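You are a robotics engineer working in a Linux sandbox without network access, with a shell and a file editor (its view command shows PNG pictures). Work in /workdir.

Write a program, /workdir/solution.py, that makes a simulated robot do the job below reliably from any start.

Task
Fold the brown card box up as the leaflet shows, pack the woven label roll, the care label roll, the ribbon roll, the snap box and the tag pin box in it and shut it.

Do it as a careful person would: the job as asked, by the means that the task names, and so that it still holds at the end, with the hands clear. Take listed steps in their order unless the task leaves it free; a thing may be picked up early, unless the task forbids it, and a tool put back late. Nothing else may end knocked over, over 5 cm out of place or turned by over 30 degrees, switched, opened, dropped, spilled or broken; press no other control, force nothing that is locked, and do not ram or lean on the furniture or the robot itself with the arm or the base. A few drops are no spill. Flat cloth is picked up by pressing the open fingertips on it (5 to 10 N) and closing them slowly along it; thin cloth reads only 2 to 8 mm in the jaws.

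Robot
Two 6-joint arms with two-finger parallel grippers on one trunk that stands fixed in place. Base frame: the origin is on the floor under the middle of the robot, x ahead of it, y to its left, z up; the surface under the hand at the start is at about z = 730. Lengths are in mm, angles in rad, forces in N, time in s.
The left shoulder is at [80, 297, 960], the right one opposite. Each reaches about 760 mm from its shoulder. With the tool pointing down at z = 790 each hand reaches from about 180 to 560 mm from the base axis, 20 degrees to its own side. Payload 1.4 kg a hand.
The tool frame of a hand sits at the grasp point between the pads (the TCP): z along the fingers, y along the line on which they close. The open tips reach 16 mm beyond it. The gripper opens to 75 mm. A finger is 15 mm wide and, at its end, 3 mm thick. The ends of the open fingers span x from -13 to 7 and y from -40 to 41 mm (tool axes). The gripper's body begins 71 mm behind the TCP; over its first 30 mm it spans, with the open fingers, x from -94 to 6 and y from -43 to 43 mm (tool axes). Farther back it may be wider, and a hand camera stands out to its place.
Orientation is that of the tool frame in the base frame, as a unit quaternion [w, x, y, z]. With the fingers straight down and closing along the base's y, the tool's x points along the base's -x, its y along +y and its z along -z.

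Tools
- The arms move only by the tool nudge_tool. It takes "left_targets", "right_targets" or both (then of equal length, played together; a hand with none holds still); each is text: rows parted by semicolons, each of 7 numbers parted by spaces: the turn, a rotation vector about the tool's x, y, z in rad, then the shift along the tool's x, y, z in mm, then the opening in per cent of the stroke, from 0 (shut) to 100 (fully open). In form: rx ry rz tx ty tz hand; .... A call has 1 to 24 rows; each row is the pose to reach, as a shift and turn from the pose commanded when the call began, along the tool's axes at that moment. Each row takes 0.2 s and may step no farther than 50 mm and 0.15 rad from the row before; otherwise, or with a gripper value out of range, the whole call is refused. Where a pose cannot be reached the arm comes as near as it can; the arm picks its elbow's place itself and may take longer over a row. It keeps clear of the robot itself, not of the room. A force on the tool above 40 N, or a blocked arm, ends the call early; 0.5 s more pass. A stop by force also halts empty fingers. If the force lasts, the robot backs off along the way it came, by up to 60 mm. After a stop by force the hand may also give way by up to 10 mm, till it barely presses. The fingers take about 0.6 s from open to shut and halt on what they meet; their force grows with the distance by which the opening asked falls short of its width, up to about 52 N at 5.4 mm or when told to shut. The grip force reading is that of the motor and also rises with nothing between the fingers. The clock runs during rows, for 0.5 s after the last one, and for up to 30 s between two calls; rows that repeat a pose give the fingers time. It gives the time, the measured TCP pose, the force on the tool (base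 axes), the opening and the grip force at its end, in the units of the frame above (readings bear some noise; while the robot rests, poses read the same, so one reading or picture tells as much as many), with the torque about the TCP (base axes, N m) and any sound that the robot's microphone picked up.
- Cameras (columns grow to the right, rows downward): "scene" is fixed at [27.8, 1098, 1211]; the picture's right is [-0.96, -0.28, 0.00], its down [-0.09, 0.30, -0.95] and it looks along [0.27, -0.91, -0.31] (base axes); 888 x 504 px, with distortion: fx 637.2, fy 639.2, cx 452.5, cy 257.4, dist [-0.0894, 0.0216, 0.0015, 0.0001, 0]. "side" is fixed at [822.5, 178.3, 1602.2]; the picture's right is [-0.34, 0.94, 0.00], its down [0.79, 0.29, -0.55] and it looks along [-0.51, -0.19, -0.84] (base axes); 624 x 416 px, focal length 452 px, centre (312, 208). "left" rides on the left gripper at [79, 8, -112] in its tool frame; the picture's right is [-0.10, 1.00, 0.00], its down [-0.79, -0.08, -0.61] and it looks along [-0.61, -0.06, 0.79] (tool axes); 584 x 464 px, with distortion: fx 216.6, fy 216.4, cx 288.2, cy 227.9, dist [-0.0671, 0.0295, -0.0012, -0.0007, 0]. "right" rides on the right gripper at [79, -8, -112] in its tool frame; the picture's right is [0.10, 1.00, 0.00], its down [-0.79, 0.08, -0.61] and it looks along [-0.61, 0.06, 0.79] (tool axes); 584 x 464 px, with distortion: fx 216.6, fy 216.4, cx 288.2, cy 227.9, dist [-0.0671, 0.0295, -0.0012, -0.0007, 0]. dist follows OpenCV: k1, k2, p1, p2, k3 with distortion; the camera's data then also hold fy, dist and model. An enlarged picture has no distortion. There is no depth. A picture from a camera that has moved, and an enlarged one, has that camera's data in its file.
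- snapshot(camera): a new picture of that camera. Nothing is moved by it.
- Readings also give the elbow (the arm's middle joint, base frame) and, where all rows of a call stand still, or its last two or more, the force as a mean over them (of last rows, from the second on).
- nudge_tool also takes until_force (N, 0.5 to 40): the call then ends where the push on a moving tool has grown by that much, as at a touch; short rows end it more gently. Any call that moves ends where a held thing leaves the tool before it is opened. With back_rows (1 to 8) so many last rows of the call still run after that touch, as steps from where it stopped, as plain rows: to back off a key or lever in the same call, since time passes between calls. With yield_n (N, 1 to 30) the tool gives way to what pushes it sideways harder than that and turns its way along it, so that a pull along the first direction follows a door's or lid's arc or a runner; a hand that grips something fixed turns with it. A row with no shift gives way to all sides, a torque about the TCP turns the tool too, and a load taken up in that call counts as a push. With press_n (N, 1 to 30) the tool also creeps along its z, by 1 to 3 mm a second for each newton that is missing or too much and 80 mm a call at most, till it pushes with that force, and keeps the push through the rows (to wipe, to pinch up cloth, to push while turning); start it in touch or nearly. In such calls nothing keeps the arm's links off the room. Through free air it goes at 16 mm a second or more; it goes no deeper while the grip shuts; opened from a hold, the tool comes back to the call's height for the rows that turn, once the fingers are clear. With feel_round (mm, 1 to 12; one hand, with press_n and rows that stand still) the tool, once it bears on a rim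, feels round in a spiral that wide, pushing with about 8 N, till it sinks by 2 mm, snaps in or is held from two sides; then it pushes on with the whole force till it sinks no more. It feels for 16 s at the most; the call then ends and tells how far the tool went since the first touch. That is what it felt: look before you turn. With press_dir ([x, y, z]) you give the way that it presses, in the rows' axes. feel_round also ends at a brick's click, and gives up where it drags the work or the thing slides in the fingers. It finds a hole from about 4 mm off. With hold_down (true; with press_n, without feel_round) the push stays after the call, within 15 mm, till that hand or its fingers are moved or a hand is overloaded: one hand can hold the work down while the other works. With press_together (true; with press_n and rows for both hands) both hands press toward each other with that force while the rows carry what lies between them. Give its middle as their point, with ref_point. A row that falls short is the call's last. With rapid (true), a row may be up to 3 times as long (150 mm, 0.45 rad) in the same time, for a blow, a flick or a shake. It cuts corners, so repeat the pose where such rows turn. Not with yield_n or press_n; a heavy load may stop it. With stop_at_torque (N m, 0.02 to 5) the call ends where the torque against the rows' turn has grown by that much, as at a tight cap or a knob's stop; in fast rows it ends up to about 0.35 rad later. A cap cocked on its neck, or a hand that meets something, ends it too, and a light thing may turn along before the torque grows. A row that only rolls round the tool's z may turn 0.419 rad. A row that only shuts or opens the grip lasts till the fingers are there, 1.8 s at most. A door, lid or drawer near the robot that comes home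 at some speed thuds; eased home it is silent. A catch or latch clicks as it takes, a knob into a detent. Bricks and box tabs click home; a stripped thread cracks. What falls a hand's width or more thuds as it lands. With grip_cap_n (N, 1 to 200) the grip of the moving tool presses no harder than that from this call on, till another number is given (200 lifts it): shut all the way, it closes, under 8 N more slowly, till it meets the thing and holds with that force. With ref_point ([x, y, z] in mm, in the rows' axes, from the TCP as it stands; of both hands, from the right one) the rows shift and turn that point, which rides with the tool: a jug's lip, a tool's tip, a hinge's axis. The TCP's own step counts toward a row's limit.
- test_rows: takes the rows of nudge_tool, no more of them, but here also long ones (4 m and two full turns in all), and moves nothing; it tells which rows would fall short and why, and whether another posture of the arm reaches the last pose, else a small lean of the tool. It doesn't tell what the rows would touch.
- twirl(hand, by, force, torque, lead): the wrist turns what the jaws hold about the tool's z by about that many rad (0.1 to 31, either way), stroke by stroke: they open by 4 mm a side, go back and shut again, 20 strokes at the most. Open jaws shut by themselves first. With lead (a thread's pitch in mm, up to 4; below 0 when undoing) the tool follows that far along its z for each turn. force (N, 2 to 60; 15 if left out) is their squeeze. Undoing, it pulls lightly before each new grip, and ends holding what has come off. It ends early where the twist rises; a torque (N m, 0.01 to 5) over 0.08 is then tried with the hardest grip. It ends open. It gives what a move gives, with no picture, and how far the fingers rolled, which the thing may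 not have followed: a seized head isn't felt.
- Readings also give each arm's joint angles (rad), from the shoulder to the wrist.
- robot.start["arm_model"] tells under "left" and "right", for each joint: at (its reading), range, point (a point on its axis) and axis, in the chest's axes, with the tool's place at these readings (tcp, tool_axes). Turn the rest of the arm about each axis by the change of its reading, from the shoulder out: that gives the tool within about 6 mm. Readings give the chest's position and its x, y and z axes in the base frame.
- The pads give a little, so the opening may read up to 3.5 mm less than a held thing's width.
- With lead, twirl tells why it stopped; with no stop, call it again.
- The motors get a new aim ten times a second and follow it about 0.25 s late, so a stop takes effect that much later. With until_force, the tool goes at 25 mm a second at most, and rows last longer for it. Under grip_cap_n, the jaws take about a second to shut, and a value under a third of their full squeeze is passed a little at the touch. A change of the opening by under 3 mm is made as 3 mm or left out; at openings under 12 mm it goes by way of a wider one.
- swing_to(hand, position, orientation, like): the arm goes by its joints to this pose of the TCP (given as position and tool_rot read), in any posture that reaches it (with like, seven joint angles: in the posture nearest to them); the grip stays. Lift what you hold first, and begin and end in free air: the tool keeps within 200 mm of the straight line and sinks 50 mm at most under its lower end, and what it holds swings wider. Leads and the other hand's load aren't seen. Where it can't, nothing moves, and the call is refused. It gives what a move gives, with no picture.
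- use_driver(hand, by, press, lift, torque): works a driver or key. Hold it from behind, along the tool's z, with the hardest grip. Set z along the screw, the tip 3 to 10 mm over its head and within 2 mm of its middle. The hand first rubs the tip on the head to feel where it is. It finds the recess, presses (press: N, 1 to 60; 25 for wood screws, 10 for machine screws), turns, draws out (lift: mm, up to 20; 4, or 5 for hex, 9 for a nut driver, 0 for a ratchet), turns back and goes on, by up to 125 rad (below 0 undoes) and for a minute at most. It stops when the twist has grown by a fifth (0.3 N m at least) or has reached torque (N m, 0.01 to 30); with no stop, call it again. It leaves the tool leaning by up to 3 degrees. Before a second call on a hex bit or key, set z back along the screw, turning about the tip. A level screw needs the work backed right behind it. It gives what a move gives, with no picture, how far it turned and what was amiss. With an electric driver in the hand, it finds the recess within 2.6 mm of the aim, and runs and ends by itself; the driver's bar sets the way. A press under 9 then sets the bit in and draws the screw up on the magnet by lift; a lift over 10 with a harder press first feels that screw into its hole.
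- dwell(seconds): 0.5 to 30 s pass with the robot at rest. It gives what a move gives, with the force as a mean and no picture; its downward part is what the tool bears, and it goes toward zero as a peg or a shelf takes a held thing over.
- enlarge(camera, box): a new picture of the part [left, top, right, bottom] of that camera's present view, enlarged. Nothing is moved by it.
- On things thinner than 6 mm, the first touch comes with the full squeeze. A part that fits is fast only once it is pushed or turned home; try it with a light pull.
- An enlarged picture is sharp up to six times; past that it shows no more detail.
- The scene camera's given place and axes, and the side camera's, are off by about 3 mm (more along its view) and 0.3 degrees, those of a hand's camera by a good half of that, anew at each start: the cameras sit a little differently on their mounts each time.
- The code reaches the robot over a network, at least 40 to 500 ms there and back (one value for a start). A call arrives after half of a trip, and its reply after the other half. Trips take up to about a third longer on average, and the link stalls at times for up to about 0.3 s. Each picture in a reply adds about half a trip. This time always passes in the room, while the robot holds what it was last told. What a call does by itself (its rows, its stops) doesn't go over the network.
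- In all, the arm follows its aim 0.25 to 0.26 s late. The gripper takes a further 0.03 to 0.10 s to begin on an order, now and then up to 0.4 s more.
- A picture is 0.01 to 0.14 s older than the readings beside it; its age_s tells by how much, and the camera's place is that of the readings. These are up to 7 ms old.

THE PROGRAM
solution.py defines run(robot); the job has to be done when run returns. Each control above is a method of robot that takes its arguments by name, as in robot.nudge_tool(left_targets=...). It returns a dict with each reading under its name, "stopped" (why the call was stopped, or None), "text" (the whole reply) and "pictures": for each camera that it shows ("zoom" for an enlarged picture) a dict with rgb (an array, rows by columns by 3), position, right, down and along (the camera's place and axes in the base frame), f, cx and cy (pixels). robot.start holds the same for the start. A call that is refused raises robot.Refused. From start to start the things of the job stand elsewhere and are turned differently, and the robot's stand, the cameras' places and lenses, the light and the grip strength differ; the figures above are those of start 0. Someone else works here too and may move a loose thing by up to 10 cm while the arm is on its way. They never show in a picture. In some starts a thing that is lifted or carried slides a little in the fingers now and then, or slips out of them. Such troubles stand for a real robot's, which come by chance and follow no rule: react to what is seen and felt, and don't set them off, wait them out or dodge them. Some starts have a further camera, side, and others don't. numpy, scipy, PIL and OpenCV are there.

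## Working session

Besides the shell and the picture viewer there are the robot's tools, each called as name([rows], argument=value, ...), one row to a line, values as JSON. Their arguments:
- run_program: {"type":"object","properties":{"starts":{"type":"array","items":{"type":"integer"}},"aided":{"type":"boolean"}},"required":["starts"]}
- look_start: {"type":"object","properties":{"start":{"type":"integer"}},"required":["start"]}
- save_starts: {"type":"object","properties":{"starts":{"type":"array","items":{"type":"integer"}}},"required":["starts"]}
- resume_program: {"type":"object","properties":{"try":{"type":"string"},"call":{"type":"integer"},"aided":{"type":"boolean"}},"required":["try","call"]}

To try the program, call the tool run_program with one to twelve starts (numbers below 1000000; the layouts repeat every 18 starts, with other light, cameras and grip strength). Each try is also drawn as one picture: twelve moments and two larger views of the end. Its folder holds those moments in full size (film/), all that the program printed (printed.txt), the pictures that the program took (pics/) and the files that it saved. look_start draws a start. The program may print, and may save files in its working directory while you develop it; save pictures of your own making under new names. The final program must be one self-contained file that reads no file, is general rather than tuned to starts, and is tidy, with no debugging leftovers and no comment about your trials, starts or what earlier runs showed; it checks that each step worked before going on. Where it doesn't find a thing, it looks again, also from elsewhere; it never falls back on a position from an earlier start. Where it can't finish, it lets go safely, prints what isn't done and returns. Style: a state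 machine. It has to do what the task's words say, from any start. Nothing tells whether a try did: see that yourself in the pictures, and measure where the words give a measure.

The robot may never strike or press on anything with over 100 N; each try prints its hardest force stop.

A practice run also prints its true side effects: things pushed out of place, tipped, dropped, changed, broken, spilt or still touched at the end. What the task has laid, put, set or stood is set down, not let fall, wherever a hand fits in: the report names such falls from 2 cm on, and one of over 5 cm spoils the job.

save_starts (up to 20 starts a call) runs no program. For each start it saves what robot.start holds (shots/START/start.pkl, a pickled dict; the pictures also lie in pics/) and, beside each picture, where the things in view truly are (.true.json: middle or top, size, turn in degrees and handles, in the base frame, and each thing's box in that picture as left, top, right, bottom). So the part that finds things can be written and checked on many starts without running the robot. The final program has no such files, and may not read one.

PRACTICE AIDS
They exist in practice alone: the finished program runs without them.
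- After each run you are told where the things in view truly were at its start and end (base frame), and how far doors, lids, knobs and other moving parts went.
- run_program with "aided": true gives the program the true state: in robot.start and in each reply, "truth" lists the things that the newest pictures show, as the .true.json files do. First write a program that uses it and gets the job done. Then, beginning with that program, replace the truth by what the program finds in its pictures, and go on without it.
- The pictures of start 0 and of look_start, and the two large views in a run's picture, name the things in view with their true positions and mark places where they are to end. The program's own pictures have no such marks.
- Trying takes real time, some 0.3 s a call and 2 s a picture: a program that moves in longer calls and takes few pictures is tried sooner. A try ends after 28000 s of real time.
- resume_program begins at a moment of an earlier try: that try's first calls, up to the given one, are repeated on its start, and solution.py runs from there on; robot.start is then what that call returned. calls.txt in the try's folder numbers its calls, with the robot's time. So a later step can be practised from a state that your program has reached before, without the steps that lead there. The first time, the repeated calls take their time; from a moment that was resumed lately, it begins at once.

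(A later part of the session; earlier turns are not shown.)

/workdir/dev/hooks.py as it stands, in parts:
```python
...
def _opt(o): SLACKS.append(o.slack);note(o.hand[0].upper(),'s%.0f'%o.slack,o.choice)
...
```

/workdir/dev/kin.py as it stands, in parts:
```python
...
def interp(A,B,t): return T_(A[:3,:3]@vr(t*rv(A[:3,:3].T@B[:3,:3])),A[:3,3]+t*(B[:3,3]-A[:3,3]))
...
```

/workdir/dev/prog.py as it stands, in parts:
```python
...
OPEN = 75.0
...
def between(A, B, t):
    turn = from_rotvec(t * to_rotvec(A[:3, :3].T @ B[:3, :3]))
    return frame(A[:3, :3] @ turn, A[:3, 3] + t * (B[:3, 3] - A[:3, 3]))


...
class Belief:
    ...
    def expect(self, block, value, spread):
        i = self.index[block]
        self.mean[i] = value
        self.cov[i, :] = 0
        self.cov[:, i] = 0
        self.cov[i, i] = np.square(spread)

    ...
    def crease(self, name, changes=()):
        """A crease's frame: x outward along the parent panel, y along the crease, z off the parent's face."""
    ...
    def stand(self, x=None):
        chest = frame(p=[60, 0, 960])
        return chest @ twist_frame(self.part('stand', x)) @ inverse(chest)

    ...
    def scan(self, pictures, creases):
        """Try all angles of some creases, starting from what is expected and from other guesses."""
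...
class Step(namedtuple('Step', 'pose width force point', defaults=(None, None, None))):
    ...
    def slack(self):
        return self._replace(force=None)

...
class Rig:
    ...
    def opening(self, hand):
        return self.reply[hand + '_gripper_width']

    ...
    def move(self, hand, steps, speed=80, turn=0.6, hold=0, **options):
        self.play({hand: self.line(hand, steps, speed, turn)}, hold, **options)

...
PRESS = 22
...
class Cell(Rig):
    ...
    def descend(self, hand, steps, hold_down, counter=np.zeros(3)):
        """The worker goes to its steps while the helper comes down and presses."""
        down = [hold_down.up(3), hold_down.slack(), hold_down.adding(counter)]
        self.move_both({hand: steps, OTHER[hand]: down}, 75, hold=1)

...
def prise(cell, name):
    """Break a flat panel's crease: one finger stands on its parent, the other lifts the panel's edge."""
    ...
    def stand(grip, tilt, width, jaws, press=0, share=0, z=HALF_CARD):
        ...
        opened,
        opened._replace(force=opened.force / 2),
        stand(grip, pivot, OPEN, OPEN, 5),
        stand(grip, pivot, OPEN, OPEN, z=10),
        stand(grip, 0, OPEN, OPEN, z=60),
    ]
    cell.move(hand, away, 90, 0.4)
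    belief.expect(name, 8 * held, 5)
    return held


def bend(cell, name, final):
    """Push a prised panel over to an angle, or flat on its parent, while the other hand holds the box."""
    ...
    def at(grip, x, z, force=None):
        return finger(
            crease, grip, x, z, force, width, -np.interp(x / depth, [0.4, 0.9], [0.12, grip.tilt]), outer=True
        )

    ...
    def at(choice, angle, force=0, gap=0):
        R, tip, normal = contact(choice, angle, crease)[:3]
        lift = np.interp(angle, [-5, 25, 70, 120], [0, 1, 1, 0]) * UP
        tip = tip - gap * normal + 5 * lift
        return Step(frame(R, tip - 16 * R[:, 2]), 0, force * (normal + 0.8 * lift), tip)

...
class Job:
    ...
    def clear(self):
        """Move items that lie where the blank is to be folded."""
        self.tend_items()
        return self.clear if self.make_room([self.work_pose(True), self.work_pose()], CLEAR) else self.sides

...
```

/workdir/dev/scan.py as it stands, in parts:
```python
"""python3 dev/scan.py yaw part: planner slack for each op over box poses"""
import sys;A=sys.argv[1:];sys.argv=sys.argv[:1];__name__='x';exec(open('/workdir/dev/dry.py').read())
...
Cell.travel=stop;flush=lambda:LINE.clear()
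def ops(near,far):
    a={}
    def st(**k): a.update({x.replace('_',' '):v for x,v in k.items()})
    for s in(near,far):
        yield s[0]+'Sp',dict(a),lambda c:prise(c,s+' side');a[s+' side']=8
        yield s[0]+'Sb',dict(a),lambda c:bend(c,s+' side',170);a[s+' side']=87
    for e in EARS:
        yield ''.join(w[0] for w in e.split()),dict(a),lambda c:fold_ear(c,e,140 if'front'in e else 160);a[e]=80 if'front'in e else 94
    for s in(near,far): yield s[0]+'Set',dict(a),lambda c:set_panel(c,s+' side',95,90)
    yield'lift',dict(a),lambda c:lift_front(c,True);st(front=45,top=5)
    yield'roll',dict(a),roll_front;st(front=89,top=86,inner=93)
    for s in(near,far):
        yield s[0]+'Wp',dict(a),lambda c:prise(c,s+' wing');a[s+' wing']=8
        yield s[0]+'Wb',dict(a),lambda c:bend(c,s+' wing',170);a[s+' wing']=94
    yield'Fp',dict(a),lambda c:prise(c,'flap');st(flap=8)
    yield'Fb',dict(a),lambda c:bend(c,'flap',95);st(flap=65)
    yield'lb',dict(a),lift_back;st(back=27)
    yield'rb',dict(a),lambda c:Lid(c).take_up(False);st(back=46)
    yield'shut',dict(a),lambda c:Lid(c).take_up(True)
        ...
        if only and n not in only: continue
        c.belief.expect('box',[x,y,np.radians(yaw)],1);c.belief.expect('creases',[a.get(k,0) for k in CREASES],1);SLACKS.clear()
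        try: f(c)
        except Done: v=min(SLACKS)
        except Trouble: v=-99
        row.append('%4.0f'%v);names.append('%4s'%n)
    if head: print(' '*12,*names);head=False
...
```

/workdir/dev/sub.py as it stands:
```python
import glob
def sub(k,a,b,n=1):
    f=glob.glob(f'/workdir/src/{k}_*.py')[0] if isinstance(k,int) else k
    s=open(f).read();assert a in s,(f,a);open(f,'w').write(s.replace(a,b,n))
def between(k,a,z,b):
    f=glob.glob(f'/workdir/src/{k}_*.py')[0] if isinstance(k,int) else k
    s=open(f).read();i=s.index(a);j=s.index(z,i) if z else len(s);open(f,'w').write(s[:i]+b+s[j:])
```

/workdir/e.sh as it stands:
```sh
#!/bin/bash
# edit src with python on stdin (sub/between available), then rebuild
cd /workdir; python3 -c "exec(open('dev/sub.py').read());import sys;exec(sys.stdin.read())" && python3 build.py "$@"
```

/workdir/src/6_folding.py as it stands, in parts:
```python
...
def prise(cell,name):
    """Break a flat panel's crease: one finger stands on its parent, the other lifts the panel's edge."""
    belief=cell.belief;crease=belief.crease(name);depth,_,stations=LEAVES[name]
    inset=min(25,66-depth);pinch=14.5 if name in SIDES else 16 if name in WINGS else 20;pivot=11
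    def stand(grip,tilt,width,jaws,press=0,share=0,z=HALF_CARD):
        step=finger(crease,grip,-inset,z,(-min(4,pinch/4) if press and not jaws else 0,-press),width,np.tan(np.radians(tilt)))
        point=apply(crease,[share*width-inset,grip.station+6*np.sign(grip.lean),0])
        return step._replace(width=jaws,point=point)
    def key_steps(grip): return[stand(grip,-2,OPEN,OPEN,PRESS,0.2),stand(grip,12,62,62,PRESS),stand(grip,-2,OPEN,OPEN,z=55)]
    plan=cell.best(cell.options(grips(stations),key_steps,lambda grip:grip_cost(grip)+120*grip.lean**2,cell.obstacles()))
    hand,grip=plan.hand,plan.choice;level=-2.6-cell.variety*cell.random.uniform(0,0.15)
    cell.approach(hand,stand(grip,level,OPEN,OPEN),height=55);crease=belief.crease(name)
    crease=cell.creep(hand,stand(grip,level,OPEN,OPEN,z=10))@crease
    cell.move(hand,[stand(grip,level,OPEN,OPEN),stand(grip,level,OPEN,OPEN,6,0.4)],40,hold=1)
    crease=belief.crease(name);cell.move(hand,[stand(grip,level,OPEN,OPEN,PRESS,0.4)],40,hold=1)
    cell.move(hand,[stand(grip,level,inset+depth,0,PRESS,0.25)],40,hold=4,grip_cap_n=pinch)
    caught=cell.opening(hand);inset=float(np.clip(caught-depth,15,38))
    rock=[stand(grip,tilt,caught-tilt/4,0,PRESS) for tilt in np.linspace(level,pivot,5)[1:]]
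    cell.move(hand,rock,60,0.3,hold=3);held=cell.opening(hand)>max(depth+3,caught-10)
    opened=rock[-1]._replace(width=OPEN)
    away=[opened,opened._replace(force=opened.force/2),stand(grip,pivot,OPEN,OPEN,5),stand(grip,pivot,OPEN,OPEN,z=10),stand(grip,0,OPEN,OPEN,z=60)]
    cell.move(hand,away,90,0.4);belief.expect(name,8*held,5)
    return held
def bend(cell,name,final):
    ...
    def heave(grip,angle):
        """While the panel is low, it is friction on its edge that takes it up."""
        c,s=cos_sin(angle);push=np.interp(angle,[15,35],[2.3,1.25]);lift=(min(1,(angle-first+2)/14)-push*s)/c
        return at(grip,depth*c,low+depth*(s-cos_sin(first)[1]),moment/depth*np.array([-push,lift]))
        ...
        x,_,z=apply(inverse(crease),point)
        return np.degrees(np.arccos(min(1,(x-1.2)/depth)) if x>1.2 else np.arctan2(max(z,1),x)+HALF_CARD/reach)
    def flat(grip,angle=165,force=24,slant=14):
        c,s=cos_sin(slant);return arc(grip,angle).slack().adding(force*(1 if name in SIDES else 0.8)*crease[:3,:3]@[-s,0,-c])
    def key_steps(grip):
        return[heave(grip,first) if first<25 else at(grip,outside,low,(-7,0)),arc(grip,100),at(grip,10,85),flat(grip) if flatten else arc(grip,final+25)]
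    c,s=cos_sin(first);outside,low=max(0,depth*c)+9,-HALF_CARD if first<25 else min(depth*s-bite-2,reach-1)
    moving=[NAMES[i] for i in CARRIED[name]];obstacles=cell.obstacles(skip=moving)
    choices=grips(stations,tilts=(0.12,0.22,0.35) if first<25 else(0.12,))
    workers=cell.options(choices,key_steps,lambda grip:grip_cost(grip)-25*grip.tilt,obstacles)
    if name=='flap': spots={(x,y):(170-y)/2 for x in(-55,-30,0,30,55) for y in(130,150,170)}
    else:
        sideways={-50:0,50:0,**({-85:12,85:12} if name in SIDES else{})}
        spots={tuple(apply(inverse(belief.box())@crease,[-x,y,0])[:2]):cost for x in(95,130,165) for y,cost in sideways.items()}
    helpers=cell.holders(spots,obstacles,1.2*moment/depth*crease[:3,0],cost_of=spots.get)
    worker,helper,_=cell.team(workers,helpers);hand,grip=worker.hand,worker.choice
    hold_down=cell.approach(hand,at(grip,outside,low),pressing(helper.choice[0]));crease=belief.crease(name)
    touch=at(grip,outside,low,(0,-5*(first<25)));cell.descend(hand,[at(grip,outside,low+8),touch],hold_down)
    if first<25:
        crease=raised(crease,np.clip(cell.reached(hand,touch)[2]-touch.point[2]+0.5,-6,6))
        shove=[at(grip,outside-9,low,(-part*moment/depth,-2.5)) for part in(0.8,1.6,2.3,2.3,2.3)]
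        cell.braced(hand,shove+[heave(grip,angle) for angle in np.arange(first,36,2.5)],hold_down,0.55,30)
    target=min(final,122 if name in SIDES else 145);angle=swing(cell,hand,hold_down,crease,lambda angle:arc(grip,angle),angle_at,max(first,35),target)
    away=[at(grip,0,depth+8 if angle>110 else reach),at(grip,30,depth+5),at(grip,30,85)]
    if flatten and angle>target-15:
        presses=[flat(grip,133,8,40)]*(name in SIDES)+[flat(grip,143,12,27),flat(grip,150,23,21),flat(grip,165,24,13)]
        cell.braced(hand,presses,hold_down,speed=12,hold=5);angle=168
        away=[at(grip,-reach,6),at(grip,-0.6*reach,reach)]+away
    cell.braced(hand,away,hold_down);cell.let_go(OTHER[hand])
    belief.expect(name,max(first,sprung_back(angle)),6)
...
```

```bash
cd /workdir
./e.sh dev <<'E'
sub(6,"push=np.interp(angle,[15,35],[2.3,1.25])","push=np.interp(angle,[15,35],[1.6,1.2])")
sub(6,"for part in(0.8,1.6,2.3,2.3,2.3)]","for part in(0.5,1,1.6,1.6)]")
sub(6,"hold_down,0.55,30)","hold_down,speed=30)")
sub(6,"tilts=(0.12,0.22,0.35) if first<25","tilts=(0.12,0.2) if first<25")
sub(6,"1.2*moment/depth*crease[:3,0],cost_of","moment/depth*crease[:3,0],cost_of")
sub(6,"""    touch=at(grip,outside,low,(0,-5*(first<25)));cell.descend(hand,[at(grip,outside,low+8),touch],hold_down)
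    if first<25:
""","""    cell.descend(hand,[at(grip,outside,low+8*(first<25))],hold_down)
    if first<25:
        touch=at(grip,outside,low,(0,-5));cell.move(hand,[touch.slack(),touch._replace(force=touch.force/2),touch],20,hold=1)
""")
between(6,"    cell.move(hand,[stand(grip,level,inset+depth,0,PRESS,0.25)]","    return held","""    held=False
    for again in(True,False):
        cell.move(hand,[stand(grip,level,inset+depth,0,PRESS,0.25)],40,hold=4,grip_cap_n=pinch)
        caught=cell.opening(hand);inset=float(np.clip(caught-depth,15,38))
        rock=[stand(grip,tilt,caught-tilt/4,0,PRESS) for tilt in np.linspace(level,pivot,5)[1:]]
        cell.move(hand,rock,60,0.3,hold=3);holds=cell.opening(hand)>max(depth+3,caught-10);held|=holds
        opened=rock[-1]._replace(width=OPEN)
        if not(again and holds and inset<OPEN-depth-7): break
        cell.move(hand,[opened,stand(grip,pivot,OPEN,OPEN,PRESS),stand(grip,level,OPEN,OPEN,PRESS,0.4)],40,0.2,hold=1)
    away=[opened,opened._replace(force=opened.force/2),stand(grip,pivot,OPEN,OPEN,5),stand(grip,pivot,OPEN,OPEN,z=10),stand(grip,0,OPEN,OPEN,z=60)]
    cell.move(hand,away,90,0.4);belief.expect(name,7*held,5)
""")
s=open('dev/scan.py').read()
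s=s.replace("except Done: v=min(SLACKS)","except Done: v=min(SLACKS);lean=abs(getattr(CH[0],'lean',0))/.15").replace("SLACKS.clear()","SLACKS.clear();CH.clear();lean=0").replace("row.append('%4.0f'%v);names.append('%4s'%n)","row.append('%4.0f%s'%(v,' ,;!'[int(round(lean))]));names.append('%4s '%n)").replace("def ops(","CH=[];_o=_opt\ndef _opt(o): CH.append(o.choice);_o(o)\ndef ops(").replace("bend(c,'flap',95)","bend(c,'flap',125)")
open('dev/scan.py','w').write(s)
E
export OMP_NUM_THREADS=1
(python3 dev/scan.py "[(x,y,184) for x in(370,385,400) for y in(25,60,95)]" lSp,lSb,rfe,lfe,rbe,lbe,rSet,lSet,lift,roll > /tmp/a.txt &
python3 dev/scan.py "[(x,y,184) for x in(370,390,450) for y in(25,70,115,160)]" rWp,rWb,lWp,lWb,Fp,Fb,lb,rb,shut >/tmp/b.txt; wait); cat /tmp/a.txt /tmp/b.txt
```

```text
3227 lines; long: [1043, 1171, 2561]
              lSp   lSb   rfe   lfe   rbe   lbe  rSet  lSet  lift  roll 
 370  25 184   25,   12,   18    24    25    19    25    25;   14    21 
 370  60 184   25    10,   12    23    12    25    25    25;    4,    5,
 370  95 184   25     7     3    12    17    12    25    25   -99     6;
 385  25 184   17,   12,   14    25    19    16    25    25;   15    11 
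 385  60 184   25,   14,   16    22    11    25    25    25;    4,    7;
 385  95 184   25     7    10    14    21    18    25    24   -99     7;
 400  25 184   17;    4;   18    17    21    13    25    22;   15    19 
 400  60 184   19,   11,   19    15    25    25    25    24;    4,    4,
 400  95 184   25,   11,   10    14    13    25    25    25;  -99     4 
              rWp   rWb   lWp   lWb    Fp    Fb    lb    rb  shut 
 370  25 184   17,   13,   25    10,   25     1    17    25    -3 
 370  70 184   18,    5;   25     5,   25     3,    8    25    -3 
 370 115 184   22    10,   25,    9,   25     8,    8    25    -3 
 370 160 184   25,   15,   11,    3;   25    12     5    12    -3 
 390  25 184   25    11,   25     7    25     4    17    25    -3 
 390  70 184   25     6;   25,   15    25    10     6    25    -3 
 390 115 184   25    13,   15,    8,   25     2     6    25    -3 
 390 160 184   25    12,    4,    7,   25    10,    4    12    -3 
 450  25 184   25    -8,    1,   -1;   25     0,    8    24    -1 
 450  70 184   25    10;   -1;  -99    25     5,   11    25    -2 
 450 115 184   25     9;  -99   -99    25     5,    9    25    -2 
 450 160 184   25     1,  -99   -99    25     7,    6    12;   -2 
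```

```bash
cd /workdir; ls; wc -l src/*; ls runs | tail -5; cat e.sh; cat build.py
```

```text
build.py
dev
e.sh
mont.py
pics
runs
shots
solution.py
src
start0
v
   216 src/1_base.py
   237 src/2_pictures.py
    58 src/3_finding.py
   124 src/4_rig.py
   254 src/5_cell.py
   400 src/6_folding.py
   164 src/7_packing.py
   174 src/8_job.py
  1627 total
075_start1
076_start1
077_start11
077_start15
077_start7
#!/bin/bash
# edit src with python on stdin (sub/between available), then rebuild
cd /workdir; python3 -c "exec(open('dev/sub.py').read());import sys;exec(sys.stdin.read())" && python3 build.py "$@"
"""python3 build.py [dev key=value ...]: join src/*.py into solution.py (tidy; with dev, hooks are appended)."""
import ast,glob,re,sys,io,tokenize,textwrap
W=110
class Fix(ast._Unparser):
    def visit_BinOp(s,n):
        if isinstance(n.op,ast.Pow) and isinstance(n.right,ast.Constant):
            with s.require_parens(ast._Precedence.POWER,n):
                s.set_precedence(ast._Precedence.POWER.next(),n.left);s.traverse(n.left);s.write('**');s.traverse(n.right)
        else: super().visit_BinOp(n)
    def visit_Return(s,n):
        s.fill('return')
        if n.value:
            s.write(' ')
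            if isinstance(n.value,ast.Tuple) and len(n.value.elts)>1: s.items_view(s.traverse,n.value.elts)
            else: s.traverse(n.value)
    def visit_Assign(s,n):
        if isinstance(n.value,ast.Tuple) and isinstance(n.targets[0],ast.Tuple):
            s.fill();s.items_view(s.traverse,n.targets[0].elts);s.write(' = ');s.items_view(s.traverse,n.value.elts)
        else: super().visit_Assign(n)
    def visit_Call(s,n):
        if len(n.args)==1 and not n.keywords and isinstance(n.args[0],ast.GeneratorExp):
            s.set_precedence(ast._Precedence.ATOM,n.func);s.traverse(n.func);s.traverse(n.args[0])
        else: super().visit_Call(n)
def toks(t):
    d=0;out=[]
    try:
        for k in tokenize.generate_tokens(io.StringIO(t).readline):
            if k.type==tokenize.OP and k.string in ')]}': d-=1
            out.append((k,d))
            if k.type==tokenize.OP and k.string in '([{': d+=1
    except tokenize.TokenError: pass
    return out
def pieces(t):
    T=toks(t);top=[k for k,d in T if d==0]
    if any(k.string=='for' for k in top):
        f=[k.start[1] for k in top if k.string=='for'][0];c=[k.start[1] for k in top if k.string in('for','if') and k.start[1]>=f];kind='for'
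    elif any(k.string==',' and k.type==tokenize.OP for k in top): c=[k.end[1] for k in top if k.string==',' and k.type==tokenize.OP];kind=','
    else:
        kind='op';c=[]
        for ops in(('if','else'),('or',),('and',),('+','-'),('&','|'),('*','@','/')):
            c=[k.start[1] for k in top if k.string in ops and t[k.start[1]-1:k.start[1]]==' ' and t[k.end[1]:k.end[1]+1]==' ']
            if c: break
    return [t[a:b].strip() for a,b in zip([0]+c,c+[len(t)]) if t[a:b].strip()],kind
def inner(t,ind):
    if len(ind+t)<=W: return [ind+t]
    P,kind=pieces(t)
    if len(P)==1: return wrapline(t,ind,True)
    if kind==',' and max(map(len,P))<24: 
        out=[ind+P[0]]
        for p in P[1:]:
            if len(out[-1])+1+len(p)<=W: out[-1]+=' '+p
            else: out.append(ind+p)
        return out
    if kind==',' and not P[-1].endswith(',') and not P[-1].startswith('*'): P[-1]+=','
    return [l for p in P for l in([ind+p] if len(ind+p)<=W else inner(p,ind) if len(pieces(p.rstrip(','))[0])>1 and kind!=',' else wrapline(p,ind,True))]
def wrapline(t,ind,nested=False):
    if len(ind+t)<=W: return [ind+t]
    T=toks(t);pairs=[];a=None
    for k,d in T:
        if d==0 and k.type==tokenize.OP and k.string in '([{': a=k.end[1]
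        if d==0 and k.type==tokenize.OP and k.string in ')]}': pairs.append((a,k.start[1]))
    good=[p for p in pairs if len(ind)+p[0]<=W and len(ind)+len(t)-p[1]<=W and p[1]-p[0]>len(t)*.45]
    m=None if nested else re.match(r'(return |(?:el)?if |while |[\w.,\[\] ]+? [-+*&|]?= )(.*?)(:?)$',t)
    if not good and m: return [ind+m[1]+'(']+inner(m[2],ind+'    ')+[ind+')'+m[3]]
    good=good or [p for p in pairs if p[1]>p[0]]
    if not good: return [ind+t]
    a,b=max(good,key=lambda p:p[1]-p[0]);return [ind+t[:a]]+inner(t[a:b],ind+'    ')+[ind+t[b:]]
def tidy(src):
    out=[];doc=False;prev=''
    for line in Fix().visit(ast.parse(src)).split('\n'):
        t=line.strip();ind=line[:len(line)-len(line.lstrip())];q=t.count('"""')
        if doc or q: out.append(line);doc^=q==1;prev=t if not doc else prev;continue
        if not t: continue
        m=re.match(r'''['"]([§#]) (.*)['"]$''',t);head=t.startswith(('def ','class ','@'))
        top=[l for l in out if l and not l.startswith((' ',')',']','}','#'))]
        last=out[-1] if out else ''
        if m and m[1]=='§': out+=['','','# '+'-'*(W-2),'# '+m[2],'# '+'-'*(W-2)];continue
        if last.startswith('# -'): out+=['','']if head else ['']
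        elif last.strip().startswith(('@','#')): pass
        elif not ind and(head or top and top[-1].startswith(('def ','class '))): out+=['','']
        elif head and not last.endswith(':'): out.append('')
        elif head and last.strip().startswith('class'): pass
        elif ind and closed(out,ind): out.append('')
        elif not ind and(m or t.startswith('import ') and(last.endswith('"""') or t=='import cv2') or last.startswith('from scipy') and not t.startswith('from')): out.append('')
        out+=[ind+'# '+l for l in textwrap.wrap(m[2],W-2-len(ind))] if m else wrapline(t,ind)
    return '\n'.join(out)+'\n'
def closed(out,ind):
    """a nested def has just ended"""
    if len(out[-1])-len(out[-1].lstrip())<=len(ind) and not out[-1].strip().startswith((')',']','}')): return False
    for l in out[::-1]:
        if l.strip() and len(l)-len(l.lstrip())<=len(ind) and not l.strip().startswith((')',']','}')): return l.startswith(ind+'def ')
def source(): return ''.join(open(f).read() for f in sorted(glob.glob('/workdir/src/*.py')))
if __name__=='__main__':
    src=source();t=tidy(src)
    strip=lambda s:re.sub(r"Expr\(value=Constant\(value=['\"][§#] .*?['\"]\)\), ",'',ast.dump(ast.parse(s)))
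    assert strip(src)==strip(t),'format changed the code'
    open('/workdir/dev/prog.py','w').write(t)
    if 'dev' in sys.argv: t+='\nOPT=%r\n'%dict(a.split('=',1) for a in sys.argv[2:])+open('/workdir/dev/tail.py').read()
    if len(sys.argv)>1: open('/workdir/solution.py','w').write(t)
    print(t.count('\n'),'lines; long:',[i+1 for i,l in enumerate(tidy(src).split('\n')) if len(l)>W])
```

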